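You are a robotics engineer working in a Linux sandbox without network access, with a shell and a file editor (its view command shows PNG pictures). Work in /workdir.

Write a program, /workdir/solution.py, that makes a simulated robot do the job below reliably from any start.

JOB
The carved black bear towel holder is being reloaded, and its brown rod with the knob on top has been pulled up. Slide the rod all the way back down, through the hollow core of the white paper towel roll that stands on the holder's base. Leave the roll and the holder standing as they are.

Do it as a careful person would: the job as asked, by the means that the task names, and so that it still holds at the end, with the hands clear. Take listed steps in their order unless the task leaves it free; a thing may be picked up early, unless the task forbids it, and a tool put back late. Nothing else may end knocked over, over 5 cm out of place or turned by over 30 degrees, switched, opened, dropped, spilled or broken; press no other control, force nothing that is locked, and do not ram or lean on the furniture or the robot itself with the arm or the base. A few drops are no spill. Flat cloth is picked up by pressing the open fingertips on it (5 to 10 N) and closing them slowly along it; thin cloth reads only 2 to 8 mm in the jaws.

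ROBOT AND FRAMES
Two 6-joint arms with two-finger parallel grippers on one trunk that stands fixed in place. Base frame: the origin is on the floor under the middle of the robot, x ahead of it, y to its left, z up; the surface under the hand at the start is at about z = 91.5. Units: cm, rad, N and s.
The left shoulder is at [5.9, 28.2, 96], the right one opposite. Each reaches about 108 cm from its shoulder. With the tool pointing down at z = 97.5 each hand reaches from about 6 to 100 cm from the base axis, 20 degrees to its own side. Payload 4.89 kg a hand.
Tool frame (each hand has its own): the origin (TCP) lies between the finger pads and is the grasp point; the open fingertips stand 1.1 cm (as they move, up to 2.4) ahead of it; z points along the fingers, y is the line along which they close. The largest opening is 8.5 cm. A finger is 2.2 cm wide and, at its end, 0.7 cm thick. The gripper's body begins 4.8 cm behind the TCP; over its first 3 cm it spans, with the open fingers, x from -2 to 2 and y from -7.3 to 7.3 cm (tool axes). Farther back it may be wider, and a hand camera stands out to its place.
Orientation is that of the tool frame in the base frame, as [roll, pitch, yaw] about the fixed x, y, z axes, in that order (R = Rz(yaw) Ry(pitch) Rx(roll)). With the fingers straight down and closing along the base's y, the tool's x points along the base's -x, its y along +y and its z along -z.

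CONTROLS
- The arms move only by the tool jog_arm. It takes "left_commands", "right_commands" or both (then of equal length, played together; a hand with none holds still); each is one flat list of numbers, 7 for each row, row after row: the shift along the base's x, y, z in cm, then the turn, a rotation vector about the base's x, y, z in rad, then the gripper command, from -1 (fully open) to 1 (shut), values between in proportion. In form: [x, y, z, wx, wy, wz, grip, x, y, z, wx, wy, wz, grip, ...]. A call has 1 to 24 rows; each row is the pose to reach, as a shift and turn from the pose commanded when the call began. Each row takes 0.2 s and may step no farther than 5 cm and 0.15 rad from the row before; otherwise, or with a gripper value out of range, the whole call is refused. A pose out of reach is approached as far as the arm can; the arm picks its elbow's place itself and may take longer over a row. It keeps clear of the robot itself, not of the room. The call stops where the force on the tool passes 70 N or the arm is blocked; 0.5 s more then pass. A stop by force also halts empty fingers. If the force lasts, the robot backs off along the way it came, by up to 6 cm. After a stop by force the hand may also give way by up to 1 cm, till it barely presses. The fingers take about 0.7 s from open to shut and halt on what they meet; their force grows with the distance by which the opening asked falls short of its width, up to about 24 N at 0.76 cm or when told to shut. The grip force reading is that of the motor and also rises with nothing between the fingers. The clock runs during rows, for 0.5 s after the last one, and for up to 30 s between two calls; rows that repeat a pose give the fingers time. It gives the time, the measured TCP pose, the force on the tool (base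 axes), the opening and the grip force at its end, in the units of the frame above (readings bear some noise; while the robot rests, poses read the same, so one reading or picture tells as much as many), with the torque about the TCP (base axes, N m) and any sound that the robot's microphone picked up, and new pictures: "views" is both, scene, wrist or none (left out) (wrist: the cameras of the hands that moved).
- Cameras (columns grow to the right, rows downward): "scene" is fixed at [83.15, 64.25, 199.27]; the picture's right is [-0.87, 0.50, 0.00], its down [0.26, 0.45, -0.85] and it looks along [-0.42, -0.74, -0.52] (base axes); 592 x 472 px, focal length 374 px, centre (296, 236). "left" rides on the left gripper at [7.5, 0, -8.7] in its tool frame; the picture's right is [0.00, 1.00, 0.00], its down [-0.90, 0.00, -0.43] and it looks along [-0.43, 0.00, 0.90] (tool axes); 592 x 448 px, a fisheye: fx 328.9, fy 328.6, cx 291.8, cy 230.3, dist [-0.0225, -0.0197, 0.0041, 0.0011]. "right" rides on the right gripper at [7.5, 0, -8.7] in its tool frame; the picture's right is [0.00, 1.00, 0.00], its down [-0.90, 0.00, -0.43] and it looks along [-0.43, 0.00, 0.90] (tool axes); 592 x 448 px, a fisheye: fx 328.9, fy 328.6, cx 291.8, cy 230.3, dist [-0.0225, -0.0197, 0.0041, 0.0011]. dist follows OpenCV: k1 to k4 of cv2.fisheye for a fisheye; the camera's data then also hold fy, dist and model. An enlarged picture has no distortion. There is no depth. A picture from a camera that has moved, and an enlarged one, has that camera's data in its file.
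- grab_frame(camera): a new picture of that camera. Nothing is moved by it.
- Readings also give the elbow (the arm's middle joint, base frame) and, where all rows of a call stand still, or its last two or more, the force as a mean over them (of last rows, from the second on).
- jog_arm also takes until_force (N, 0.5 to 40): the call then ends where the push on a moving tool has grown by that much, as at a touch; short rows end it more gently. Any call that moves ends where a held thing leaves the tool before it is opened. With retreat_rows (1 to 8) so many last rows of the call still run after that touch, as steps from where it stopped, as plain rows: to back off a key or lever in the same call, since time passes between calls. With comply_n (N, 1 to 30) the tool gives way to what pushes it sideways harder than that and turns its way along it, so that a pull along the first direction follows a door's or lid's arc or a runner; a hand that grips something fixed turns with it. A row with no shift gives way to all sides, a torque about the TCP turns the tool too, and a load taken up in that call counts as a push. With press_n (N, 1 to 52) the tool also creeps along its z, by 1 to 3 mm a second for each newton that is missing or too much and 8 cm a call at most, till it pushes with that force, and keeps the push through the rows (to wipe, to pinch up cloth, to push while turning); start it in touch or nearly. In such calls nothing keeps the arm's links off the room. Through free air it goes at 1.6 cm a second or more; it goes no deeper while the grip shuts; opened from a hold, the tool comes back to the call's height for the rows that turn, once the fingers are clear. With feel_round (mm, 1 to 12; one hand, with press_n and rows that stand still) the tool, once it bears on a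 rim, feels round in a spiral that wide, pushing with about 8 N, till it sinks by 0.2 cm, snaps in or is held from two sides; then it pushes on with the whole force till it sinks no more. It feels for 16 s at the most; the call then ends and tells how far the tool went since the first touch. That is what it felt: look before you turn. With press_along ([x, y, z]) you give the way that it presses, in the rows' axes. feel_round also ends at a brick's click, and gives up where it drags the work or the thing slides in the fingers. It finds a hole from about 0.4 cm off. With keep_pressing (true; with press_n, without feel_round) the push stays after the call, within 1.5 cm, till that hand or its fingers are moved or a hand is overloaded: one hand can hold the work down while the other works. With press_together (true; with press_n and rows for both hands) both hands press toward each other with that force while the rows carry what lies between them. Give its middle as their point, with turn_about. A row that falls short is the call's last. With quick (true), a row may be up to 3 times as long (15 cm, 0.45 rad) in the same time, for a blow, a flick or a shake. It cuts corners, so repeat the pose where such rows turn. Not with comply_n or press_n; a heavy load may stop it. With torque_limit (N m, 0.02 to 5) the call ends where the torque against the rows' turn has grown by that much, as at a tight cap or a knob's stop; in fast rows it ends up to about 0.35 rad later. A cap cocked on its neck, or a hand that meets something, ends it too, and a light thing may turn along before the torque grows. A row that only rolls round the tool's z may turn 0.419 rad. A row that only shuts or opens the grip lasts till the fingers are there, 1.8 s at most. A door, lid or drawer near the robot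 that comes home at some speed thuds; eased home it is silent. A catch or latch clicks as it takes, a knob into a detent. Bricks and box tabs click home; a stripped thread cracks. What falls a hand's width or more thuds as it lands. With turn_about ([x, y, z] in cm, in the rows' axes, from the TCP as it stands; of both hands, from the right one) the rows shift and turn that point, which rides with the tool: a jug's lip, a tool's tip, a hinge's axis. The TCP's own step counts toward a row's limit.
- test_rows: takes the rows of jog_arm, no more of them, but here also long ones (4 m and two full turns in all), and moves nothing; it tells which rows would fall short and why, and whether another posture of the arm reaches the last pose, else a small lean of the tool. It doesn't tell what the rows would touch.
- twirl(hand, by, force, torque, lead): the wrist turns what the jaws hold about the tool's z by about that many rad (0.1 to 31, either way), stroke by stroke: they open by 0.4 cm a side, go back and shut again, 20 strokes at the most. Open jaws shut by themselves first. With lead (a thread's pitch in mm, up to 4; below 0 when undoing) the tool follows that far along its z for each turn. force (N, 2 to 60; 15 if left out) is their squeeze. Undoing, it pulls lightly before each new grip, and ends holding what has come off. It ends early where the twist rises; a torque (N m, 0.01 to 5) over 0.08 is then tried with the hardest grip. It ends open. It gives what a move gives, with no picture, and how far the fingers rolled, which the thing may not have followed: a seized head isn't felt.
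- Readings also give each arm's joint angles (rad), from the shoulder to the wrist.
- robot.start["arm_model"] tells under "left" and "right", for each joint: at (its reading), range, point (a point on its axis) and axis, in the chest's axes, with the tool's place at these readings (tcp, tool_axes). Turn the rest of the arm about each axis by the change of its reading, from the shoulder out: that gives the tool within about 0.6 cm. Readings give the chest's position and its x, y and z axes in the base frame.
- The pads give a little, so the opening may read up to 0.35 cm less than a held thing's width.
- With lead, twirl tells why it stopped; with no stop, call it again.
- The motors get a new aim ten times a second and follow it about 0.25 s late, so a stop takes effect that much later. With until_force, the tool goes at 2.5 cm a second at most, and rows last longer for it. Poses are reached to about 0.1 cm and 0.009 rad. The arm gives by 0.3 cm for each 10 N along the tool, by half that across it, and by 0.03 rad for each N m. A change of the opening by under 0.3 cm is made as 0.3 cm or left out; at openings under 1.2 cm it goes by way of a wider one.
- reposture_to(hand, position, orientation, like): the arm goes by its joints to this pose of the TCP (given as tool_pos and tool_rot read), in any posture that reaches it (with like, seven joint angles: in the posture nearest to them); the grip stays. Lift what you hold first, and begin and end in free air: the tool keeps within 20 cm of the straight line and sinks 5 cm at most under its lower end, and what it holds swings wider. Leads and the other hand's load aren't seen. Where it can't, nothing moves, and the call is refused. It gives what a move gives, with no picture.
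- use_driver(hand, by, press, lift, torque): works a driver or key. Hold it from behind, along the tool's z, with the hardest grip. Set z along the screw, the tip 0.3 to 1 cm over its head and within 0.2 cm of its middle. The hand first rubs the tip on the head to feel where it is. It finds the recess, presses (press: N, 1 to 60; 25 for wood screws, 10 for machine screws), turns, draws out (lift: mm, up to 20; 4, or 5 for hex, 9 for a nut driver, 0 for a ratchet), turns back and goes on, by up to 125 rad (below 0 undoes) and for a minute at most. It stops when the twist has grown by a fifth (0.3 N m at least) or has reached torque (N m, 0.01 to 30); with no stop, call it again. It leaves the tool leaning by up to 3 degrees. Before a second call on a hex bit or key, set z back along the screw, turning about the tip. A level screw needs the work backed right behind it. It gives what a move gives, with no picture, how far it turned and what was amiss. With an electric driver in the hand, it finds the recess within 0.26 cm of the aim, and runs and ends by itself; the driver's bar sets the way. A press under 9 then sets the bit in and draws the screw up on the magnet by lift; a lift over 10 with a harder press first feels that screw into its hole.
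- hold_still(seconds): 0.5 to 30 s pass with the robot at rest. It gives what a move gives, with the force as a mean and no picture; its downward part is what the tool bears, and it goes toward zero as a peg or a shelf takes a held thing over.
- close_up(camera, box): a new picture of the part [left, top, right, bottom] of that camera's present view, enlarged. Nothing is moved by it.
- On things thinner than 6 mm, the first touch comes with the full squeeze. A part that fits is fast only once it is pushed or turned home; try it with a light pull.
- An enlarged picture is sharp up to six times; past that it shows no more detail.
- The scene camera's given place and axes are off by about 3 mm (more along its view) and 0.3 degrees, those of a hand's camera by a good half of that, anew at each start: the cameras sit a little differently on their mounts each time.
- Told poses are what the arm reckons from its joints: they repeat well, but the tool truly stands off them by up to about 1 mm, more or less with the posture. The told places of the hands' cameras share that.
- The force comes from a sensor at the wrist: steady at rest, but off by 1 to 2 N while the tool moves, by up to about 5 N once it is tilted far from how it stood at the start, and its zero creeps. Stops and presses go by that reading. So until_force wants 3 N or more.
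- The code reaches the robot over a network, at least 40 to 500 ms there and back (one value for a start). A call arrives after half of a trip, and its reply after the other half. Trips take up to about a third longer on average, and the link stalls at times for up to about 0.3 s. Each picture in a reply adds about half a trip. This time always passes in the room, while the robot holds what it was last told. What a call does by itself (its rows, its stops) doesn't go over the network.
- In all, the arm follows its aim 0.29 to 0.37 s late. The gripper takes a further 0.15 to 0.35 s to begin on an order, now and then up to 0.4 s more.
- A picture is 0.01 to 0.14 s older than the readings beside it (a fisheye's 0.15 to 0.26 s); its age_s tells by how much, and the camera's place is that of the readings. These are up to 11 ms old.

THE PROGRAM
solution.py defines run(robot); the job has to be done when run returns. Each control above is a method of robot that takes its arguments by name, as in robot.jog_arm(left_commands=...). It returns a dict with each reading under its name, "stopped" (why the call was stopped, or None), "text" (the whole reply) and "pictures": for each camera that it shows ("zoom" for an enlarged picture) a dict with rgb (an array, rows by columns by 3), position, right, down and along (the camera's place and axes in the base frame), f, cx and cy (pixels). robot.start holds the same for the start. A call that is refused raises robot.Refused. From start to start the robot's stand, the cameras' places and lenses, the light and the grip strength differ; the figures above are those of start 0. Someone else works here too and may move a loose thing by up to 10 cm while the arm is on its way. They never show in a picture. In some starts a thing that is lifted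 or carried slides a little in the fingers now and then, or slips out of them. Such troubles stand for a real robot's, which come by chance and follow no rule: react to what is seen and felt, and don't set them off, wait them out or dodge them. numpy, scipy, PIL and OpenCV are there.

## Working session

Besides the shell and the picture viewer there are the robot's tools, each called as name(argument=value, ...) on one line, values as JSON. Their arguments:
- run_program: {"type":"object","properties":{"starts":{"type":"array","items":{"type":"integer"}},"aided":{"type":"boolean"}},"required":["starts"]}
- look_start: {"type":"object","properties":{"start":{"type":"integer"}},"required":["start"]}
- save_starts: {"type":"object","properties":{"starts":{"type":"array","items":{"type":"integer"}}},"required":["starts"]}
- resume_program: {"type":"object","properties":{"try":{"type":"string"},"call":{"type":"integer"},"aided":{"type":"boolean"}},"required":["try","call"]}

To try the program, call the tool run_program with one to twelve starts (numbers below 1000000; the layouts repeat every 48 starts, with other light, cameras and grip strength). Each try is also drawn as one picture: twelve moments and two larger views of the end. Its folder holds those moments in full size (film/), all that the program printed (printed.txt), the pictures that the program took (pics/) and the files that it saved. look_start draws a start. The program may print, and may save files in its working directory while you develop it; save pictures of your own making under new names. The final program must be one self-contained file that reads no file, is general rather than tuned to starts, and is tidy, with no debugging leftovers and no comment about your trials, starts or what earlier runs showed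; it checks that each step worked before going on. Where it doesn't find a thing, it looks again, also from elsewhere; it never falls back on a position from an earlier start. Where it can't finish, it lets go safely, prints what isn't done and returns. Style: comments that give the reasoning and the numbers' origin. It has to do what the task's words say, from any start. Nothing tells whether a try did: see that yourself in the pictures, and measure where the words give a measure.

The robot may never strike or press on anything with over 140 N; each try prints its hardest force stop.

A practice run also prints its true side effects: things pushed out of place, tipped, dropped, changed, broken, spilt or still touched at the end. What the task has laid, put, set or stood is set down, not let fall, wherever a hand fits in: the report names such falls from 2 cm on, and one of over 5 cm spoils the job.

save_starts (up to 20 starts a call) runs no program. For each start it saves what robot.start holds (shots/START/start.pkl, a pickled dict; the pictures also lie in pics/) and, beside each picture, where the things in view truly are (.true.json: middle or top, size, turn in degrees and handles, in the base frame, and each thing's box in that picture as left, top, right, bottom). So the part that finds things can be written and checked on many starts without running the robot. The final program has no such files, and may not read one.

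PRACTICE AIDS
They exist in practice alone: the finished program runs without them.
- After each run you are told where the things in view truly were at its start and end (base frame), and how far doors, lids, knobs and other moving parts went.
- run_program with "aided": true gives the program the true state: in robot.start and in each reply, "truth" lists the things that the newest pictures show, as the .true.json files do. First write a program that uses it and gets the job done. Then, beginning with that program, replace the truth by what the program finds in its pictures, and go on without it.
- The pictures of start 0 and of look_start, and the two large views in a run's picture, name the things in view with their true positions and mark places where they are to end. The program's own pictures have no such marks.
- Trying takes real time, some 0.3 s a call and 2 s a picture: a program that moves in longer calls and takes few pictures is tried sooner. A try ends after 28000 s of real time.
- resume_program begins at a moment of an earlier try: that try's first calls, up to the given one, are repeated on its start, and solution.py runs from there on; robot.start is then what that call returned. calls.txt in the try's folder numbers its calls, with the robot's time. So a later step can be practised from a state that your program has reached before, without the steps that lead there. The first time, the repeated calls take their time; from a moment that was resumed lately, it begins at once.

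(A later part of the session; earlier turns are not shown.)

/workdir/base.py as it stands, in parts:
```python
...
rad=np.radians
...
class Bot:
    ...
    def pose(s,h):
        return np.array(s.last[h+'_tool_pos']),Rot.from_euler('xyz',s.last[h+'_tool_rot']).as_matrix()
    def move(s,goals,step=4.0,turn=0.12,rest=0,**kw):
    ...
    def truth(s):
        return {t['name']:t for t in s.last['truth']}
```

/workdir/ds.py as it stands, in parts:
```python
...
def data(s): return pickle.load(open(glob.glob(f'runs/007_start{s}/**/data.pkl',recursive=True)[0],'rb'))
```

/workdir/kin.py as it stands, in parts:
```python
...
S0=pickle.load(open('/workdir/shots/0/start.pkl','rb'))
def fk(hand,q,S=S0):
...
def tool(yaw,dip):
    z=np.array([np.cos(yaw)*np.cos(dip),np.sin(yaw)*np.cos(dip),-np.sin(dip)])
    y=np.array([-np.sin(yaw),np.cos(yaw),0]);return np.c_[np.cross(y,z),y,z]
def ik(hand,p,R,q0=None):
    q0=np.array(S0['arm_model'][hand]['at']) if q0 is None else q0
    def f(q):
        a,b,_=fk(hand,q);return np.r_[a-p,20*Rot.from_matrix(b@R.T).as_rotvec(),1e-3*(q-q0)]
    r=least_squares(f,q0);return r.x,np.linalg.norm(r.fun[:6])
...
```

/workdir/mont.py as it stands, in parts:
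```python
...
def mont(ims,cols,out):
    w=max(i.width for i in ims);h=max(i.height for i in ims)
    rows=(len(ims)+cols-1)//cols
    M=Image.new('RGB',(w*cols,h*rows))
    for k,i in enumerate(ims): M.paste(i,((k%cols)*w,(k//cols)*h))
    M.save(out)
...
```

```bash
cd /workdir && ls && cat solution.py
```

```text
base.py
ds.py
evalp.py
geo.py
kin.py
m1.png
meas.py
mont.py
pics
runs
shots
solution.py
start0
summ.py
"""Slide the towel holder's rod down through the core of the paper towel roll.

The rod runs in the bear's paws and can only go straight down, so the core has
to stand under it. Both hand cameras look at the holder from its two sides. If
the core is off the rod's line, one hand eases the upright roll along the base,
no farther than needed. Then the left hand takes the knob and lowers the rod to
its stop. A new look follows every step and decides on the next one.

Lengths are in cm and forces in N; places are in the base frame.
"""
from dataclasses import dataclass

import cv2
import numpy as np
from scipy.ndimage import gaussian_filter, gaussian_filter1d, map_coordinates, maximum_filter
from scipy.spatial.transform import Rotation

# Sizes of the things, measured on them in the hand cameras' pictures.
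ROLL_RADIUS = 4.9
CORE_RADIUS = 2.0
ROD_RADIUS = 0.9
KNOB_RADIUS = 2.0
KNOB_ROUNDING = 1.1     # the knob is a disc with an edge rounded by this radius
ROD_LENGTH = 44.3       # from the knob's middle to the rod's lower end
PAWS_ABOVE_ROLL = 11.0  # the paws hide the rod up to this far over the roll

# The rod has this much play in the core. The roll is to stay as it stands, so
# it is pushed only till the rod is about half of the play off the core's middle;
# it is left alone where 2 mm of the play remain for the error of a look.
PLAY = CORE_RADIUS - ROD_RADIUS
LEAVE_OFF = 0.5
LINED_UP = PLAY - 0.2

# Where the roll is searched: the counter between the hands, and for its top
# the heights that a kitchen roll on a flat base can have.
COUNTER_Z = 91.5
SEARCH_X = np.arange(30.0, 82.0, 0.5)
SEARCH_Y = np.arange(-22.0, 22.0, 0.5)
SEARCH_FOOT = COUNTER_Z + np.arange(-2.0, 8.0, 0.1)
SEARCH_TOP = COUNTER_Z + np.arange(24.0, 36.0, 0.1)

# Look-out places (x, y for the left hand, mirrored for the right, and a lift).
# The first lies back from the start pose and lets the two lines of sight cross
# at about 60 degrees; the others serve for looking again from elsewhere.
LOOKOUTS = [(42.0, 29.0, 0.0), (42.0, 24.0, 4.0), (45.0, 33.0, -3.0), (40.0, 31.0, 3.0)]
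# Tool height and dip for the two pictures from there. The camera looks 25
# degrees above the tool's axis: the upper picture takes in the raised knob, the
# lower one the roll from its foot to its core.
UPPER_LOOK = (154.0, np.radians(25))
LOWER_LOOK = (143.0, np.radians(42))

# The roll is wider than the jaws, so half open fingertips cradle and push it.
FULL_OPENING = 8.5
CRADLE_OPENING = 6.0
PUSH_DIP = np.radians(50)  # keeps the wrist off the roll, the camera off the counter
PUSH_HEIGHT = 3.8          # under the roll's radius, so it slides and doesn't tip
TIP_LEAD = 1.5             # the tips' touching corners lie this far ahead of the TCP
CRADLE_REACH = TIP_LEAD + np.sqrt(ROLL_RADIUS ** 2 - (CRADLE_OPENING / 2) ** 2)

# The knob is taken level, from the front left, as the bear's snout stands to
# the right behind the rod. It lies a little ahead of the TCP, still well on the
# pads, so that the fingertips don't stand out behind it.
KNOB_YAW = np.radians(-25)
KNOB_AHEAD = 0.5
KNOB_STANDOFF = 10.0

# Roll and rod slide with about 2 N, and the force reading is off by up to 2 N
# in motion: a push that grows by more than this has met something.
TOUCH_FORCE = 7.0

UP = np.array([0.0, 0.0, 1.0])
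SIDE = {"left": 1.0, "right": -1.0}
OTHER = {"left": "right", "right": "left"}


class Trouble(Exception):
    """The job can't go on."""


@dataclass
class Roll:
    xy: np.ndarray
    foot: float
    top: float


def at(xy, z):
    return np.array([xy[0], xy[1], z])


def unit(v):
    return v / np.linalg.norm(v, axis=-1, keepdims=True)


def grid(xs, ys, zs):
    return np.stack(np.meshgrid(xs, ys, zs, indexing="ij"), axis=-1)


def circle(count):
    """Level unit vectors, evenly all round."""
    angle = np.linspace(0, 2 * np.pi, count, endpoint=False)
    return np.stack([np.cos(angle), np.sin(angle), 0 * angle], axis=1)


# ---------------------------------------------------------------- seeing

class View:
    """A picture of a hand camera, read at points of the base frame."""

    def __init__(self, picture):
        self.camera = picture
        self.eye = np.asarray(picture["position"], float)
        rgb = cv2.GaussianBlur(picture["rgb"].astype(np.float32), (0, 0), 0.7)
        self.grey = rgb.mean(axis=2)
        # Differences of logarithms don't depend on exposure or colour cast;
        # the offset keeps the grain in dark parts from counting.
        self.colour = np.log(rgb + 15.0)
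        self.light = self.colour[..., 1]             # green: brown wood is dark in it
        self.redness = self.colour[..., 0] - self.colour[..., 1]
        self.whiteness = np.log(rgb.min(axis=2) + 15.0)

    def read(self, layer, points):
        """The layer's values where the points show; NaN outside the picture."""
        cam = self.camera
        ray = points - self.eye
        x, y, z = (ray @ np.asarray(cam[axis]) for axis in ("right", "down", "along"))
        radius = np.hypot(x, y) + 1e-9
        angle = np.arctan2(radius, z)
        scale = angle * np.polyval([*cam["dist"][::-1], 1.0], angle ** 2) / radius
        pixels = [cam["cy"] + cam["fy"] * scale * y, cam["cx"] + cam["f"] * scale * x]
        return map_coordinates(layer, pixels, order=1, cval=np.nan)

    def across(self, place):
        """The level direction square to the line of sight to a place."""
        dx, dy = np.moveaxis(unit(place[..., :2] - self.eye[:2]), -1, 0)
        return np.stack([dy, -dx, 0 * dx], axis=-1)


def crossing(pair, points):
    """Where two views' lines of sight through their points cross, seen from above."""
    normals = [view.across(point)[:2] for view, point in zip(pair, points)]
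    return np.linalg.solve(normals, [normal @ point[:2] for normal, point in zip(normals, points)])


def contrast(view, layer, bright, dark, most):
    """By how much the bright points outshine the dark ones, between 0 and most."""
    step = np.nan_to_num(view.read(layer, bright) - view.read(layer, dark))
    return np.clip(step, 0.0, most)


def search_roll(pair):
    """The place that is most like a white upright bar of the roll's width in both views."""
    places = grid(SEARCH_X, SEARCH_Y, [0.0]).reshape(-1, 1, 3)
    axis = places + (COUNTER_Z + np.arange(6.0, 25.0, 3.0))[:, None] * UP
    scores = []
    for view in pair:
        across = view.across(places)
        white = {share: view.read(view.whiteness, axis + share * ROLL_RADIUS * across)
                 for share in (-1.2, -0.8, -0.3, 0.3, 0.8, 1.2)}
        inside = np.min([white[share] for share in (-0.8, -0.3, 0.3, 0.8)], axis=0)
        step = np.nan_to_num(inside - np.maximum(white[-1.2], white[1.2]))
        scores.append(np.clip(step, 0.0, 0.7).mean(axis=1))
    return places[np.prod(scores, axis=0).argmax(), 0, :2]


def sight_roll(view, xy, low, high, reach=1.5):
    """A point midway between the roll's sides, seen from height low to high,
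    or None if the roll isn't within reach of xy."""
    step = 0.04
    across = view.across(xy)
    distance = np.linalg.norm(xy - view.eye[:2])
    half = round(ROLL_RADIUS / np.sqrt(1 - (ROLL_RADIUS / distance) ** 2) / step)
    slack = round(0.4 / step)   # a side may show this far off: blur, unsure distance
    count = half + round(reach / step) + 2 * slack
    offsets = np.arange(-count, count + 1) * step
    rows = at(xy, 0) + np.linspace(low, high, 30)[:, None, None] * UP + offsets[:, None] * across
    grey = view.read(view.grey, rows)
    grey = grey[np.isfinite(grey).all(axis=1)]
    if len(grey) < 10:
        return None
    # The median over the height drops what stands behind the roll here and there.
    profile = np.median(grey, axis=0)
    slope = gaussian_filter1d(profile, 3, order=1)
    middles = np.arange(half + 2 * slack, len(offsets) - half - 2 * slack)
    middle = middles[np.argmax(np.minimum(slope[middles - half], -slope[middles + half]))]
    near = np.arange(-slack, slack + 1)
    left = middle - half + near[np.argmax(slope[middle - half + near])]
    right = middle + half + near[np.argmin(slope[middle + half + near])]
    # Paper is far brighter than the counter and the bear beside it.
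    if min(profile[left + slack] / (profile[left - slack] + 1),
           profile[right - slack] / (profile[right + slack] + 1)) < 1.25:
        return None
    return at(xy, 0) + (offsets[left] + offsets[right]) / 2 * across


def rim_contrast(view, xy, heights, directions, radius, paper_side):
    """How well a level rim round xy shows at each height; paper_side is +1 if
    the paper lies outside of that rim and -1 if it lies inside."""
    middles = at(xy, 0) + heights[:, None, None] * UP
    bright, dark = (middles + (radius + 0.4 * side) * directions for side in (paper_side, -paper_side))
    return gaussian_filter1d(contrast(view, view.whiteness, bright, dark, 1.0).mean(axis=1), 1.5)


def find_roll(pair):
    """The upright roll from one view of each side, or None."""
    xy = search_roll(pair)
    for _ in range(2):
        points = [sight_roll(view, xy, COUNTER_Z + 5, COUNTER_Z + 25) for view in pair]
        if any(point is None for point in points):
            return None
        xy = crossing(pair, points)
    ring = circle(36)
    tops, feet = [], []
    for view in pair:
        front = ring[ring[:, :2] @ unit(view.eye[:2] - xy) > 0.5]
        core = rim_contrast(view, xy, SEARCH_TOP, ring, CORE_RADIUS, 1)
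        foot = rim_contrast(view, xy, SEARCH_FOOT, front, ROLL_RADIUS, -1)
        if min(core.max(), foot.max()) < 0.1:
            return None
        tops.append(core)
        feet.append(SEARCH_FOOT[foot.argmax()])
    # The top is where both views see the mouth of the core.
    top = np.sqrt(np.prod(tops, axis=0))
    if top.max() < 0.1 or np.ptp(feet) > 2.0:
        return None
    return Roll(xy, np.mean(feet), SEARCH_TOP[top.argmax()])


def knob_outline(view, middle):
    """Points of the outline of the knob and the rod's neck, from the knob's
    middle, and the outward directions there."""
    across = view.across(middle)
    upward = np.cross(across, unit(middle - view.eye))
    angle = np.radians(np.linspace(-60, 240, 30))[:, None]   # the rod hides the rest
    normals = np.cos(angle) * across + np.sin(angle) * upward
    points = KNOB_ROUNDING * normals + (KNOB_RADIUS - KNOB_ROUNDING) * unit(normals * [1, 1, 0])
    sides = np.repeat([across, -across], 5, axis=0)
    neck = ROD_RADIUS * sides - np.tile(np.linspace(2.2, 4.0, 5), 2)[:, None] * UP
    return np.vstack([points, neck]), np.vstack([normals, sides])


def sight_knob(view, guess, reach=1.2):
    """Where the knob's middle shows, near the guess, or None.

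    Any change of colour along its outline counts, since glints make the rim of
    the polished wood now lighter and now darker than what lies behind it.
    """
    points, normals = knob_outline(view, guess)
    shifts = np.arange(-reach, reach + 0.01, 0.06)
    middles = guess + shifts[:, None, None] * view.across(guess) + shifts[:, None] * UP
    outline = middles[:, :, None] + points
    steps = [view.read(layer, outline + 0.15 * normals) - view.read(layer, outline - 0.15 * normals)
             for layer in np.moveaxis(view.colour, 2, 0)]
    # The root lets many fair edges outweigh a few strong ones.
    score = gaussian_filter(np.sqrt(np.linalg.norm(np.nan_to_num(steps), axis=0)).mean(axis=2), 1.0)
    index = np.unravel_index(score.argmax(), score.shape)
    on_border = min(index) == 0 or max(index) == len(shifts) - 1
    if on_border or score[index] < 1.25 * np.median(score):
        return None
    return middles[index]


def knob_likeness(view, roll, places):
    """How much each place looks like a brown knob on its neck, darker than what
    is round it: 0 to 1. It is worked out on the upright plane through the roll's
    axis, which each place's line of sight passes through."""
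    cell = 0.3
    across = view.across(roll.xy)
    corner = at(roll.xy, roll.top + 5) - 22 * across
    plane = corner + cell * (np.arange(147)[:, None, None] * across + np.arange(184)[:, None] * UP)
    points, normals = knob_outline(view, at(roll.xy, view.eye[2]))
    outline = plane[:, :, None] + points[::2]
    dark = contrast(view, view.light, outline + 0.5 * normals[::2], outline - 0.5 * normals[::2], 0.4) / 0.4
    # The paper tells the camera's colour cast; the wood is a fifth redder and more.
    paper = np.nanmedian(view.read(view.redness, at(roll.xy, roll.top) + 3.5 * circle(12)))
    redness = view.read(view.redness, plane[:, :, None] + 0.5 * points[:30:3]).mean(axis=2)
    brown = np.clip(np.nan_to_num(redness - paper) / 0.2, 0.0, 1.0)
    # The two cameras differ by a cell or so on where a thing is.
    likeness = maximum_filter(dark.mean(axis=2) * brown, 3)
    ahead = np.cross(UP, across)
    rays = places - view.eye
    hits = view.eye + rays * ((corner - view.eye) @ ahead / (rays @ ahead))[:, None] - corner
    return map_coordinates(likeness, [hits @ across / cell, hits[:, 2] / cell], order=1)


def find_knob(pairs, roll):
    """The knob's middle, from pairs of views (one of each side), or None."""
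    # Roll and rod both stand over the base, which is 19 cm wide.
    around = np.arange(-13.0, 13.0, 0.4)
    heights = np.arange(PAWS_ABOVE_ROLL, ROD_LENGTH + 8, 0.4)
    places = at(roll.xy, roll.top) + grid(around, around, heights).reshape(-1, 3)
    scores = np.array([np.minimum(*(knob_likeness(view, roll, places) for view in pair)) for pair in pairs])
    which, index = np.unravel_index(scores.argmax(), scores.shape)
    if scores[which, index] < 0.55:
        return None
    pair, knob = pairs[which], places[index]
    for _ in range(2):
        points = [sight_knob(view, knob) for view in pair]
        if any(point is None for point in points):
            return None
        knob = at(crossing(pair, points), np.mean(points, axis=0)[2])
    return knob
```

```bash
cd /workdir && cat base.py ds.py evalp.py geo.py mont.py; ls runs; cat runs/007_start1/solution.py 2>/dev/null || ls runs/007*
```

```text
import numpy as np, pickle
from scipy.spatial.transform import Rotation as Rot
rad=np.radians
def tool(yaw,dip):
    z=np.array([np.cos(yaw)*np.cos(dip),np.sin(yaw)*np.cos(dip),-np.sin(dip)])
    y=np.array([-np.sin(yaw),np.cos(yaw),0]);return np.c_[np.cross(y,z),y,z]
class Bot:
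    def __init__(s,robot):
        s.r=robot;s.last=dict(robot.start);s.grip={'left':-1,'right':-1}
    def pose(s,h):
        return np.array(s.last[h+'_tool_pos']),Rot.from_euler('xyz',s.last[h+'_tool_rot']).as_matrix()
    def move(s,goals,step=4.0,turn=0.12,rest=0,**kw):
        plan={};n=1
        for h,(p,R) in goals.items():
            p0,R0=s.pose(h);d=np.array(p)-p0;w=Rot.from_matrix(R@R0.T).as_rotvec()
            plan[h]=(d,w);n=max(n,int(np.ceil(np.linalg.norm(d)/step)),int(np.ceil(np.linalg.norm(w)/turn)))
        assert n<=24,n
        c={h+'_commands':[float(x) for k in list(range(1,n+1))+[n]*rest for x in (*(d*k/n),*(w*k/n),s.grip[h])] for h,(d,w) in plan.items()}
        o=s.r.jog_arm(**c,**kw);s.last.update(o)
        print('move',{h:(o[h+'_tool_pos'],o[h+'_wrist_force'],o[h+'_joint angles'],o[h+'_gripper_width']) for h in goals},o['stopped'],o['time'])
        return o
    def truth(s):
        return {t['name']:t for t in s.last['truth']}
import pickle,glob,numpy as np,cv2
from PIL import Image
from geo import proj,ortho
from mont import mont
STARTS=[0,1,2,4,5,6,7,8,9,10,11,12]
def data(s): return pickle.load(open(glob.glob(f'runs/007_start{s}/**/data.pkl',recursive=True)[0],'rb'))
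from ds import *
import solution as S,time
np.set_printoptions(precision=2,suppress=True,linewidth=190)
for s in STARTS:
    D=data(s);t=time.time()
    V=lambda tag:[S.View(D[tag][0][c]) for c in ('left','right')]
    for tags in (['high0','low0'],['high0','low1'],['low2']):
        pairs=[V(x) for x in tags];T=D[tags[-1]][1]
        roll=S.find_roll(pairs[-1]);tr=np.array(T['paper towel roll']['centre']);k=np.array(T['towel holder rod']['handles'][0])
        if roll is None: print(s,tags[-1],'NO ROLL',S.search_roll(pairs[-1])-tr[:2]);continue
        knob=S.find_knob(pairs,roll)
        ar=np.arange(-13,13,.4);pl=S.at(roll.xy,roll.top)+S.grid(ar,ar,np.arange(11,52,.4)).reshape(-1,3)
        sc=np.max([np.minimum(*(S.knob_likeness(v,roll,pl) for v in p)) for p in pairs],0);far=np.linalg.norm(pl-k,axis=1)>2.5
        print(s,tags[-1],'roll',roll.xy-tr[:2],'%.1f %.1f'%(roll.foot,roll.top),'knob',None if knob is None else (knob-k),'rel',None if knob is None else (knob[:2]-roll.xy)-(k-tr)[:2],'%.2f %.2f'%(sc[~far].max(),sc[far].max()))
print(time.time()-t)
import numpy as np, json, cv2
from PIL import Image
def load(path):
    p=json.load(open(path+'.json'));p={k:(np.array(v) if isinstance(v,list) else v) for k,v in p.items()}
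    p['rgb']=np.array(Image.open(path+'.png').convert('RGB'));return p
def proj(p,X):
    d=np.asarray(X,float)-p['position'];x=d@p['right'];y=d@p['down'];z=d@p['along']
    if p.get('model')=='fisheye':
        r=np.hypot(x,y)+1e-9;t=np.arctan2(r,z);k=p['dist'];t2=t*t
        s=t*(1+t2*(k[0]+t2*(k[1]+t2*(k[2]+t2*k[3]))))/r
        return np.stack([p['cx']+p['f']*s*x,p['cy']+p['fy']*s*y],-1)
    return np.stack([p['cx']+p['f']*x/z,p['cy']+p.get('fy',p['f'])*y/z],-1)
def ortho(p,c,span=(24,90),zc=135,res=0.1):
    # picture of the upright plane through c facing the camera
    d=np.r_[c[0]-p['position'][0],c[1]-p['position'][1],0];d/=np.linalg.norm(d)
    e=np.array([d[1],-d[0],0])
    a=np.arange(-span[0]/2,span[0]/2,res);z=np.arange(zc+span[1]/2,zc-span[1]/2,-res)
    X=np.r_[c[0],c[1],0]+a[None,:,None]*e+z[:,None,None]*np.array([0,0,1.])
    uv=proj(p,X).astype(np.float32)
    im=cv2.remap(p['rgb'],uv[...,0],uv[...,1],cv2.INTER_CUBIC)
    return im,a,z
import pickle,json,sys,numpy as np
from PIL import Image
def mont(ims,cols,out):
    w=max(i.width for i in ims);h=max(i.height for i in ims)
    rows=(len(ims)+cols-1)//cols
    M=Image.new('RGB',(w*cols,h*rows))
    for k,i in enumerate(ims): M.paste(i,((k%cols)*w,(k//cols)*h))
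    M.save(out)
if __name__=='__main__':
    S=[pickle.load(open(f'shots/{i}/start.pkl','rb')) for i in range(12)]
    mont([Image.fromarray(s['pictures']['scene']['rgb']) for s in S[:9]],3,'m1.png')
002_start1
004_start2
004_start3
004_start8
005_start3
006_start3
007_start0
007_start1
007_start10
007_start11
007_start12
007_start2
007_start4
007_start5
007_start6
007_start7
007_start8
007_start9
import numpy as np, pickle
from scipy.spatial.transform import Rotation as Rot
rad=np.radians
def tool(yaw,dip):
    z=np.array([np.cos(yaw)*np.cos(dip),np.sin(yaw)*np.cos(dip),-np.sin(dip)])
    y=np.array([-np.sin(yaw),np.cos(yaw),0]);return np.c_[np.cross(y,z),y,z]
class Bot:
    def __init__(s,robot):
        s.r=robot;s.last=dict(robot.start);s.grip={'left':-1,'right':-1}
    def pose(s,h):
        return np.array(s.last[h+'_tool_pos']),Rot.from_euler('xyz',s.last[h+'_tool_rot']).as_matrix()
    def move(s,goals,step=4.0,turn=0.12,rest=0,**kw):
        plan={};n=1
        for h,(p,R) in goals.items():
            p0,R0=s.pose(h);d=np.array(p)-p0;w=Rot.from_matrix(R@R0.T).as_rotvec()
            plan[h]=(d,w);n=max(n,int(np.ceil(np.linalg.norm(d)/step)),int(np.ceil(np.linalg.norm(w)/turn)))
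        assert n<=24,n
        c={h+'_commands':[float(x) for k in list(range(1,n+1))+[n]*rest for x in (*(d*k/n),*(w*k/n),s.grip[h])] for h,(d,w) in plan.items()}
        o=s.r.jog_arm(**c,**kw);s.last.update(o)
        print('move',{h:(o[h+'_tool_pos'],o[h+'_wrist_force'],o[h+'_joint angles'],o[h+'_gripper_width']) for h in goals},o['stopped'],o['time'])
        return o
    def truth(s):
        return {t['name']:t for t in s.last['truth']}
def run(robot):
    b=Bot(robot);D={};T={}
    def show(tag=None,o=None):
        T.update(b.truth());print(tag,{k:(v['centre'],v.get('yaw'),v.get('tilt'),v.get('now')) for k,v in T.items() if 'towel' in k})
        if o: D[tag]=(o['pictures'],{k:v for k,v in T.items() if 'towel' in k})
    def survey(z,dip,tag,views='wrist'):
        o=b.move({'left':([42,29,z],tool(rad(-60),rad(dip))),'right':([42,-29,z],tool(rad(60),rad(dip)))},rest=2,views=views);show(tag,o)
    show('start',robot.start)
    survey(154,25,'high0')
    survey(143,42,'low0')
    rod=np.array(T['towel holder rod']['centre'][:2]);roll=np.array(T['paper towel roll']['centre'][:2])
    u=(rod-roll)/np.linalg.norm(rod-roll);yaw=np.arctan2(u[1],u[0])
    R=tool(yaw,rad(50))
    b.grip['right']=1-2*6/8.5
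    back=np.sqrt(4.9**2-3**2)+1.5
    b.move({'right':([*(roll-u*(back+5))+[0,-15],112],R)})
    o=b.move({'right':([*(roll-u*(back+5)),100],R)},rest=2,views='wrist');show('prepush',o)
    b.move({'right':([*(roll-u*(back+2)),97.5],R)})
    b.move({'right':([*(rod-u*(back+.4)),97.5],R)},step=.4)
    o=b.move({'right':([*(roll-u*(back+2)),100],R)},step=1,rest=2,views='wrist');show('postpush',o)
    b.move({'right':([*(roll-u*(back+5))+[0,-15],112],R)})
    b.grip['right']=-1
    survey(143,42,'low1')
    k=np.array(T['towel holder rod']['handles'][0]);Rk=tool(rad(-20),0)
    o=b.move({'left':(k-Rk[:,2]*10,Rk)},rest=2,views='wrist');show('pregrasp',o)
    b.move({'left':(k-Rk[:,2]*0,Rk)},step=2)
    b.grip['left']=1
    o=robot.jog_arm(left_commands=[0,0,0,0,0,0,1.0]);b.last.update(o)
    for dz in (6,28,33):
        o=b.move({'left':(k-[0,0,dz],Rk)},step=1,until_force=8)
    b.grip['left']=.0-.5
    o=robot.jog_arm(left_commands=[0,0,0,0,0,0,-.5]);b.last.update(o)
    o=b.move({'left':(b.pose('left')[0]-Rk[:,2]*10,Rk)},step=2,rest=2,views='wrist');show('released',o)
    b.grip['left']=-1
    b.move({'left':([42,20,145],tool(rad(-35),rad(20)))})
    survey(143,42,'low2','both')
    pickle.dump(D,open('data.pkl','wb'))
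```

```bash
cd /workdir && python3 -c "
from ds import *
ims=[]
for s,tag in [(8,'low0'),(12,'low1'),(0,'low1')]:
    D=data(s)
    for c in ('left','right'): ims.append(Image.fromarray(D[tag][0][c]['rgb']))
mont(ims,2,'m1.png')
"
```

```text
(no output)
```

View /workdir/m1.png

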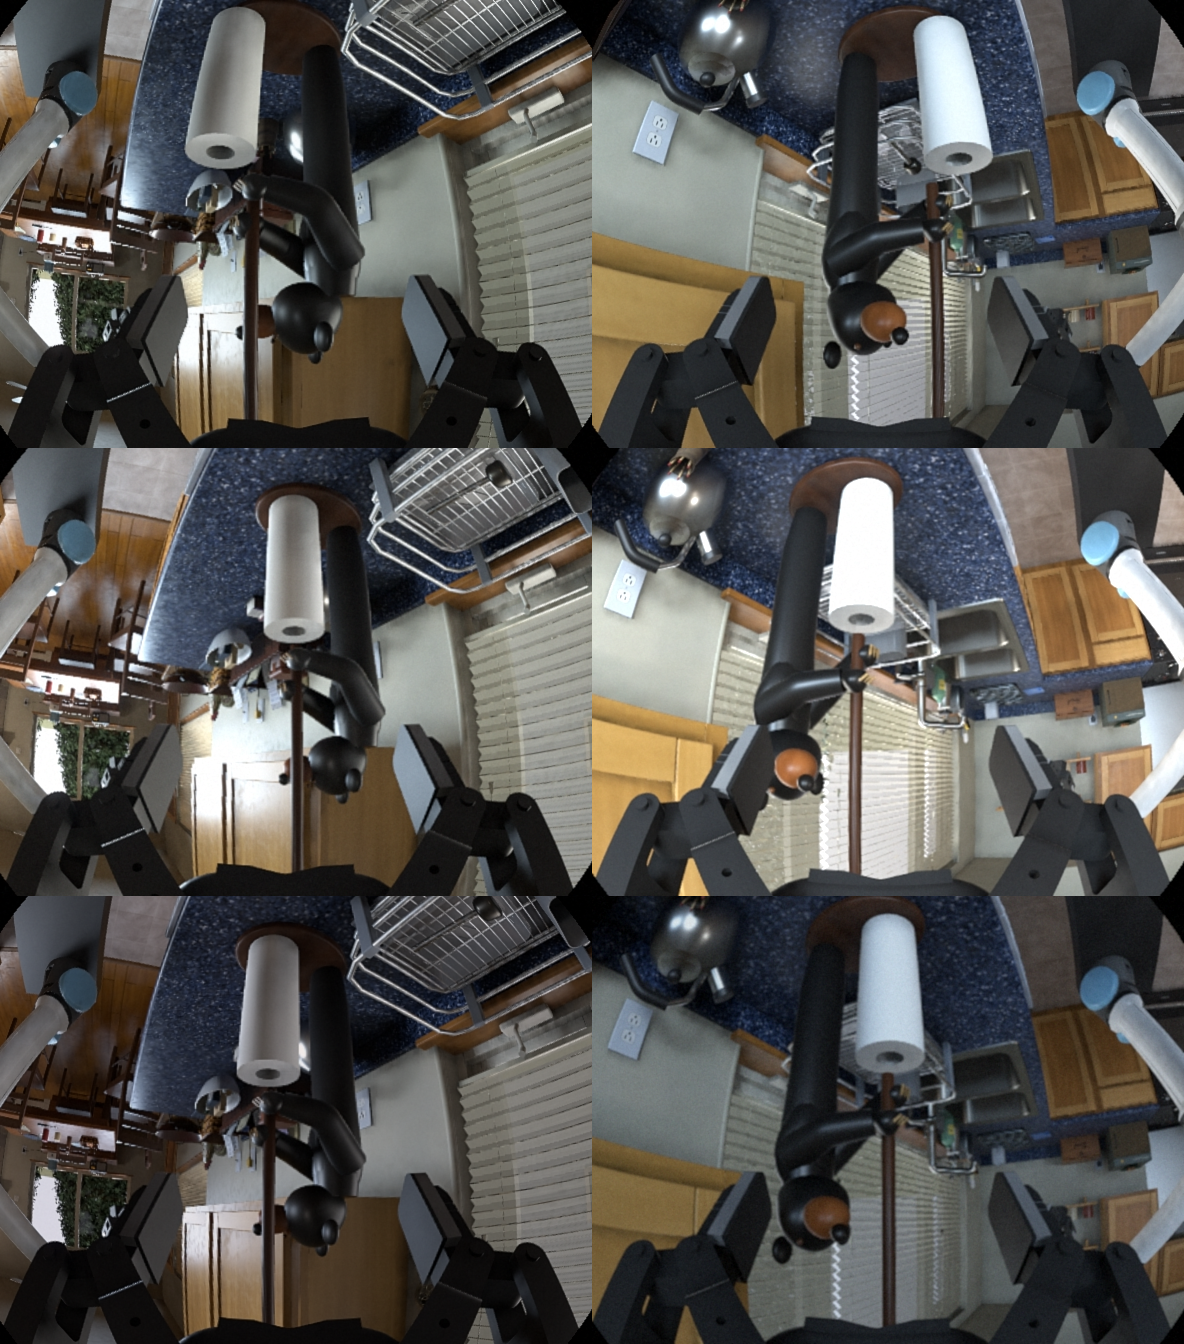

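```bash
cd /workdir && cat kin.py; cat runs/007_start1/printed.txt | cut -c1-330 | head -30
```

```text
import numpy as np, pickle
from scipy.spatial.transform import Rotation as Rot
from scipy.optimize import least_squares
S0=pickle.load(open('/workdir/shots/0/start.pkl','rb'))
def fk(hand,q,S=S0):
    m=S['arm_model'][hand]
    R=np.eye(3);t=np.array([0,0,96.0]);pts=[]
    for i in range(7):
        p=np.array(m['point'][i]);pts.append(R@p+t)
        a=np.array(m['axis'][i])
        if np.linalg.norm(a)<.5: continue
        Ri=Rot.from_rotvec(a/np.linalg.norm(a)*(q[i]-m['at'][i])).as_matrix()
        t=t+R@(p-Ri@p);R=R@Ri
    return R@np.array(m['tcp'])+t,R@np.array(m['tool_axes']).T,np.array(pts)
def tool(yaw,dip):
    z=np.array([np.cos(yaw)*np.cos(dip),np.sin(yaw)*np.cos(dip),-np.sin(dip)])
    y=np.array([-np.sin(yaw),np.cos(yaw),0]);return np.c_[np.cross(y,z),y,z]
def ik(hand,p,R,q0=None):
    q0=np.array(S0['arm_model'][hand]['at']) if q0 is None else q0
    def f(q):
        a,b,_=fk(hand,q);return np.r_[a-p,20*Rot.from_matrix(b@R.T).as_rotvec(),1e-3*(q-q0)]
    r=least_squares(f,q0);return r.x,np.linalg.norm(r.fun[:6])
if __name__=='__main__':
    np.set_printoptions(precision=2,suppress=True,linewidth=150)
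    d=np.radians
    for name,h,p,yaw,dip in [('push','right',[40,0,97.5],14,50),('push','right',[57,-3,97.5],14,50),('push','left',[40,0,97.5],14,50),
       ('knob','right',[61.5,2.2,168],20,0),('knob','right',[61.5,2.2,168],20,10),('knob','right',[61.5,2.2,168],20,20),('knob','left',[61.5,-2.8,168],-20,0),('knob','left',[61.5,-2.8,168],-20,10),('knob','left',[51.5,2.2,137],-20,0),
       ('view','right',[32,-22,140],45,30),('view','left',[32,22,140],-45,30),('view','left',[50,30,140],-85,30)]:
        q,e=ik(h,np.array(p),tool(d(yaw),d(dip)));print(name,h,p,yaw,dip,'err %.2f'%e,q);print('    ',fk(h,q)[2][3:].tolist().__repr__()[:0],fk(h,q)[2][3:].round(0).tolist())
start {'towel holder rod': ([61.5, 2.2, 149.0], None, None, 30.91), 'paper towel roll': ([56.7, 1.0, 107.4], -90.0, 0, None), 'carved bear towel holder': ([66.2, 1.0, 120.6], -90.0, 0, None)}
move {'left': ([42.0, 28.99, 153.98], [-4.5, -5.3, -5.7], [-0.784, -0.236, 0.0, 0.864, 0.126, 0.503, -2.133], 8.51), 'right': ([42.02, -28.99, 153.99], [-0.3, 1.4, -4.7], [-0.782, -0.234, 0.0, 0.862, 0.129, 0.503, -2.128], 8.51)} None 3.9
high0 {'towel holder rod': ([61.5, 2.2, 149.0], None, None, 30.91), 'paper towel roll': ([56.7, 1.0, 107.4], -90.0, 0, None), 'carved bear towel holder': ([66.2, 1.0, 120.6], -90.0, 0, None)}
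move {'left': ([41.95, 29.02, 142.99], [-2.7, -3.9, -4.3], [-0.616, -0.401, 0.0, 1.279, 0.778, 0.735, -1.703], 8.51), 'right': ([41.97, -29.05, 143.0], [-0.6, 0.8, -2.8], [-0.614, -0.403, 0.0, 1.281, 0.782, 0.735, -1.7], 8.51)} None 6.4
low0 {'towel holder rod': ([61.5, 2.2, 149.0], None, None, 30.91), 'paper towel roll': ([56.7, 1.0, 107.4], -90.0, 0, None), 'carved bear towel holder': ([66.2, 1.0, 120.6], -90.0, 0, None)}
move {'right': ([46.59, -16.45, 112.07], [-0.3, 1.8, -2.0], [0.291, -0.346, 0.0, 2.225, 2.58, 1.595, 0.035], 6.05)} None 9.6
move {'right': ([46.71, -1.52, 99.9], [-0.3, 1.1, -1.7], [0.658, 0.124, 0.0, 2.162, 2.936, 1.833, 0.321], 6.0)} None 12.2
prepush {'towel holder rod': ([61.5, 2.2, 149.0], None, None, 30.91), 'paper towel roll': ([56.7, 1.0, 107.4], -90.0, 0, None), 'carved bear towel holder': ([66.2, 1.0, 120.6], -90.0, 0, None)}
move {'right': ([49.52, -0.83, 97.49], [-0.8, 1.1, -2.2], [0.632, 0.22, 0.0, 2.133, 3.016, 1.815, 0.3], 6.0)} None 13.8
move {'right': ([55.91, 0.8, 97.59], [-0.9, 1.4, -1.6], [0.583, 0.328, 0.0, 1.981, 2.983, 1.785, 0.262], 6.05)} None 18.2
move {'right': ([49.57, -0.76, 99.95], [0.0, 1.1, -2.3], [0.632, 0.175, 0.0, 2.101, 2.934, 1.817, 0.3], 6.05)} None 21.2
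postpush {'towel holder rod': ([61.5, 2.2, 149.0], None, None, 30.9), 'paper towel roll': ([61.1, 2.2, 107.4], -93.0, 0, None), 'carved bear towel holder': ([66.2, 1.0, 120.6], -90.0, 0, None)}
move {'right': ([46.61, -16.51, 112.03], [0.0, 1.8, -2.2], [0.291, -0.342, 0.0, 2.217, 2.562, 1.597, 0.04], 6.05)} None 23.8
move {'left': ([42.02, 28.96, 143.0], [-3.0, -4.2, -4.5], [-0.611, -0.396, 0.0, 1.276, 0.775, 0.735, -1.709], 8.51), 'right': ([42.01, -29.06, 143.01], [-0.6, 1.2, -4.0], [-0.618, -0.403, 0.0, 1.283, 0.78, 0.731, -1.705], 8.51)} None 27.1
low1 {'towel holder rod': ([61.5, 2.2, 149.0], None, None, 30.9), 'paper towel roll': ([61.1, 2.2, 107.4], -93.0, 0, None), 'carved bear towel holder': ([66.2, 1.0, 120.6], -90.0, 0, None)}
move {'left': ([52.13, 5.63, 167.97], [-7.5, -4.0, -6.2], [0.499, -0.002, 0.0, 1.047, 2.613, 1.719, 0.0], 8.51)} None 30.8
pregrasp {'towel holder rod': ([61.5, 2.2, 149.0], None, None, 30.9), 'paper towel roll': ([61.1, 2.2, 107.4], -93.0, 0, None), 'carved bear towel holder': ([66.2, 1.0, 120.6], -90.0, 0, None)}
move {'left': ([61.47, 2.28, 168.11], [-7.1, -4.3, -6.2], [0.466, 0.243, 0.0, 0.764, 2.573, 1.686, 0.0], 8.51)} None 33.1
move {'left': ([61.47, 2.22, 162.03], [-9.5, -3.5, -4.5], [0.469, 0.162, 0.0, 1.044, 2.782, 1.693, -0.002], 3.96)} None 39.4
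move {'left': ([61.43, 2.23, 140.01], [-10.7, -4.3, -4.3], [0.468, 0.12, 0.0, 1.662, 3.358, 1.693, -0.002], 3.96)} None 49.2
move {'left': ([61.42, 2.26, 137.15], [-7.1, -3.4, -3.6], [0.464, 0.134, 0.0, 1.721, 3.426, 1.682, 0.005], 3.96)} stopped in row 5 (left hand): the force on the tool changed by as much as was asked; the commanded pose now lies on the row's line, as far along as the tool got 51.8
move {'left': ([52.22, 5.55, 137.1], [-7.1, -4.2, -6.3], [0.497, -0.082, 0.0, 1.944, 3.435, 1.714, 0.002], 6.44)} None 56.1
released {'towel holder rod': ([61.5, 2.2, 118.1], None, None, -0.0), 'paper towel roll': ([61.1, 2.2, 107.4], -93.0, 0, None), 'carved bear towel holder': ([66.2, 1.0, 120.6], -90.0, 0, None)}
move {'left': ([41.95, 20.01, 145.01], [-5.0, -4.5, -6.0], [-0.278, -0.682, 0.0, 1.847, 2.218, 0.756, -0.391], 8.51)} None 58.4
move {'left': ([42.04, 29.05, 142.98], [-3.1, -4.9, -4.3], [-0.611, -0.394, 0.0, 1.274, 0.777, 0.74, -1.709], 8.51), 'right': ([42.0, -28.96, 142.98], [-0.6, 1.6, -3.4], [-0.616, -0.405, 0.0, 1.285, 0.782, 0.731, -1.703], 8.51)} None 60.9
low2 {'towel holder rod': ([61.5, 2.2, 118.1], None, None, -0.0), 'paper towel roll': ([61.1, 2.2, 107.4], -93.0, 0, None), 'carved bear towel holder': ([66.2, 1.0, 120.6], -90.0, 0, None)}
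```

```bash
cd /workdir && cat > k2.py <<'E'
from kin import *
np.set_printoptions(precision=2,suppress=True,linewidth=170)
d=np.radians
print(S0['arm_model']['left']['range'])
def path(h,poses,q=None):
    q=np.array(S0['arm_model'][h]['at']) if q is None else q
    for p,R in poses:
        p0,R0,_=fk(h,q);w=Rot.from_matrix(R@R0.T).as_rotvec();mx=0;mn=9;qq=q
        n=max(int(np.ceil(np.linalg.norm(p-p0)/4)),int(np.ceil(np.linalg.norm(w)/.12)),1)
        for k in range(1,n+1):
            q2,e=ik(h,p0+(p-p0)*k/n,Rot.from_rotvec(w*k/n).as_matrix()@R0,q);mx=max(mx,abs(q2-q).max());q=q2;mn=min(mn,abs(np.sin(q[5])))
        print('   ',p,'q',q,'err %.2f maxstep %.2f minsin %.2f'%(e,mx,mn),'elbow/wrist',fk(h,q)[2][3:].round(0).tolist()[0],fk(h,q)[2][5].round(0))
    return q
for x,y,yaw in [(42,29,60),(36,22,48),(35,21,45),(38,20,45),(36,24,50),(34,19,42)]:
    print(x,y,yaw)
    path('left',[(np.array([x,y,154.]),tool(d(-yaw),d(25))),(np.array([x,y,143.]),tool(d(-yaw),d(45)))])
E
python3 k2.py
```

```text
[[-2.96706, 2.96706], [-1.65806, 1.95477], [0.0, 0.0], [0.03491, 2.86234], [-1.15192, 4.76475], [-2.96706, 2.96706], [-3.05433, 3.05433]]
42 29 60
    [ 42.  29. 154.] q [-0.78 -0.23  0.    0.86  0.13  0.5  -2.13] err 0.00 maxstep 0.31 minsin 0.48 elbow/wrist [-0.0, 35.0, 137.0] [ 25.  42. 169.]
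    [ 42.  29. 143.] q [-0.58 -0.39  0.    1.26  0.82  0.79 -1.64] err 0.00 maxstep 0.28 minsin 0.55 elbow/wrist [-7.0, 33.0, 135.0] [ 25.  38. 161.]
36 22 48
    [ 36.  22. 154.] q [-0.78 -0.56 -0.    1.12  0.46  0.44 -1.68] err 0.00 maxstep 0.49 minsin 0.42 elbow/wrist [-10.0, 26.0, 132.0] [ 14.  31. 165.]
    [ 36.  22. 143.] q [-0.36 -0.61 -0.    1.46  1.2   0.85 -1.07] err 0.00 maxstep 0.37 minsin 0.53 elbow/wrist [-16.0, 33.0, 131.0] [ 16.  31. 157.]
35 21 45
    [ 35.  21. 154.] q [-0.78 -0.62 -0.    1.16  0.55  0.44 -1.56] err 0.00 maxstep 0.55 minsin 0.42 elbow/wrist [-11.0, 24.0, 131.0] [ 12.  29. 164.]
    [ 35.  21. 143.] q [-0.29 -0.63 -0.    1.49  1.3   0.9  -0.92] err 0.00 maxstep 0.43 minsin 0.55 elbow/wrist [-18.0, 34.0, 130.0] [ 14.  30. 156.]
38 20 45
    [ 38.  20. 154.] q [-0.48 -0.61  0.    1.38  1.35  0.53 -0.93] err 0.00 maxstep 0.14 minsin 0.50 elbow/wrist [-15.0, 30.0, 131.0] [ 15.  32. 159.]
    [ 38.  20. 143.] q [-0.19 -0.56  0.    1.5   1.45  0.95 -0.8 ] err 0.00 maxstep 0.15 minsin 0.62 elbow/wrist [-16.0, 37.0, 132.0] [ 17.  30. 155.]
36 24 50
    [ 36.  24. 154.] q [-0.92 -0.46 -0.    0.96  0.05  0.49 -2.07] err 0.00 maxstep 0.55 minsin 0.47 elbow/wrist [-5.0, 26.0, 134.0] [ 16.  34. 169.]
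    [ 36.  24. 143.] q [-0.5  -0.6  -0.    1.41  1.    0.8  -1.29] err 0.00 maxstep 0.43 minsin 0.53 elbow/wrist [-15.0, 30.0, 131.0] [ 16.  32. 158.]
34 19 42
    [ 34.  19. 154.] q [-0.59 -0.7   0.    1.36  1.15  0.5  -1.02] err 0.00 maxstep 0.28 minsin 0.48 elbow/wrist [-17.0, 26.0, 128.0] [ 10.  29. 160.]
    [ 34.  19. 143.] q [-0.13 -0.64  0.    1.53  1.47  1.   -0.69] err 0.00 maxstep 0.22 minsin 0.64 elbow/wrist [-19.0, 38.0, 130.0] [ 13.  29. 155.]
```

```bash
cd /workdir && cp solution.py perception_v1.py && cat base.py > solution.py && sed -i "s/^        print('move'.*$/        if o['stopped']: print(o['stopped'][:60])/" solution.py && cat >> solution.py <<'E'
def run(robot):
    b=Bot(robot);D={};T={}
    def show(tag=None,o=None):
        T.update(b.truth())
        if o: D[tag]=(o['pictures'],{k:v for k,v in T.items() if 'towel' in k})
    def survey(z,dip,tag,x=38,y=20,yaw=45):
        o=b.move({'left':([x,y,z],tool(rad(-yaw),rad(dip))),'right':([x,-y,z],tool(rad(yaw),rad(dip)))},rest=2,views='wrist');show(tag,o)
        e=[np.linalg.norm(np.array(o[h+'_tool_pos'])-[x,s*y,z]) for h,s in (('left',1),('right',-1))]
        if max(e)>.3: print(tag,e)
    def both(o,other):
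        g=robot.grab_frame(camera=other);return {'pictures':{**o['pictures'],**g['pictures']}}
    show('start',robot.start)
    survey(154,25,'high0')
    survey(143,47,'low0')
    rod=np.array(T['towel holder rod']['centre'][:2]);roll=np.array(T['paper towel roll']['centre'][:2])
    u=(rod-roll)/np.linalg.norm(rod-roll);yaw=np.arctan2(u[1],u[0])
    R=tool(yaw,rad(50))
    back=np.sqrt(4.9**2-3**2)+1.5
    b.move({'right':([*(roll-u*(back+5))+[0,-15],112],R)})
    o=b.move({'right':([*(roll-u*(back+5)),100],R)},rest=2,views='wrist');show('prepush',both(o,'left'))
    b.grip['right']=1-2*6/8.5
    b.move({'right':([*(roll-u*(back+1)),97.5],R)},step=1)
    b.move({'right':([*(rod-u*(back+.4)),97.5],R)},step=.4,rest=2,until_force=7)
    o=robot.grab_frame(camera='left');b.last.update(o);show('pushed',o)
    b.move({'right':([*(roll-u*(back+2)),100],R)},step=1)
    b.move({'right':([*(roll-u*(back+5))+[0,-15],112],R)})
    b.grip['right']=-1
    survey(143,47,'low1')
    survey(154,25,'high1')
    survey(156,25,'highB',42,27,58)
    survey(145,47,'lowB',42,27,58)
    survey(143,47,'low1b')
    k=np.array(T['towel holder rod']['handles'][0]);Rk=tool(rad(-25),0);k=k-.5*Rk[:,2]
    o=b.move({'left':(k-Rk[:,2]*10,Rk)},rest=2,views='wrist');show('pregrasp',both(o,'right'))
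    b.move({'left':(k-Rk[:,2]*0,Rk)},step=2)
    b.grip['left']=1
    o=robot.jog_arm(left_commands=[0,0,0,0,0,0,1.0]);b.last.update(o)
    for dz,st in ((4,.25),(26,1),(29,1),(32.5,.2)):
        o=b.move({'left':(k-[0,0,dz],Rk)},step=st,until_force=7)
    print(o['left_tool_pos'],o['left_wrist_force'])
    b.grip['left']=.0-.5
    o=robot.jog_arm(left_commands=[0,0,0,0,0,0,-.5]);b.last.update(o)
    o=b.move({'left':(b.pose('left')[0]-Rk[:,2]*10,Rk)},step=2,rest=2,views='wrist');show('released',o)
    b.grip['left']=-1
    survey(143,47,'low2')
    survey(154,25,'high2')
    pickle.dump(D,open('data.pkl','wb'))
E
```

```text
(no output)
```

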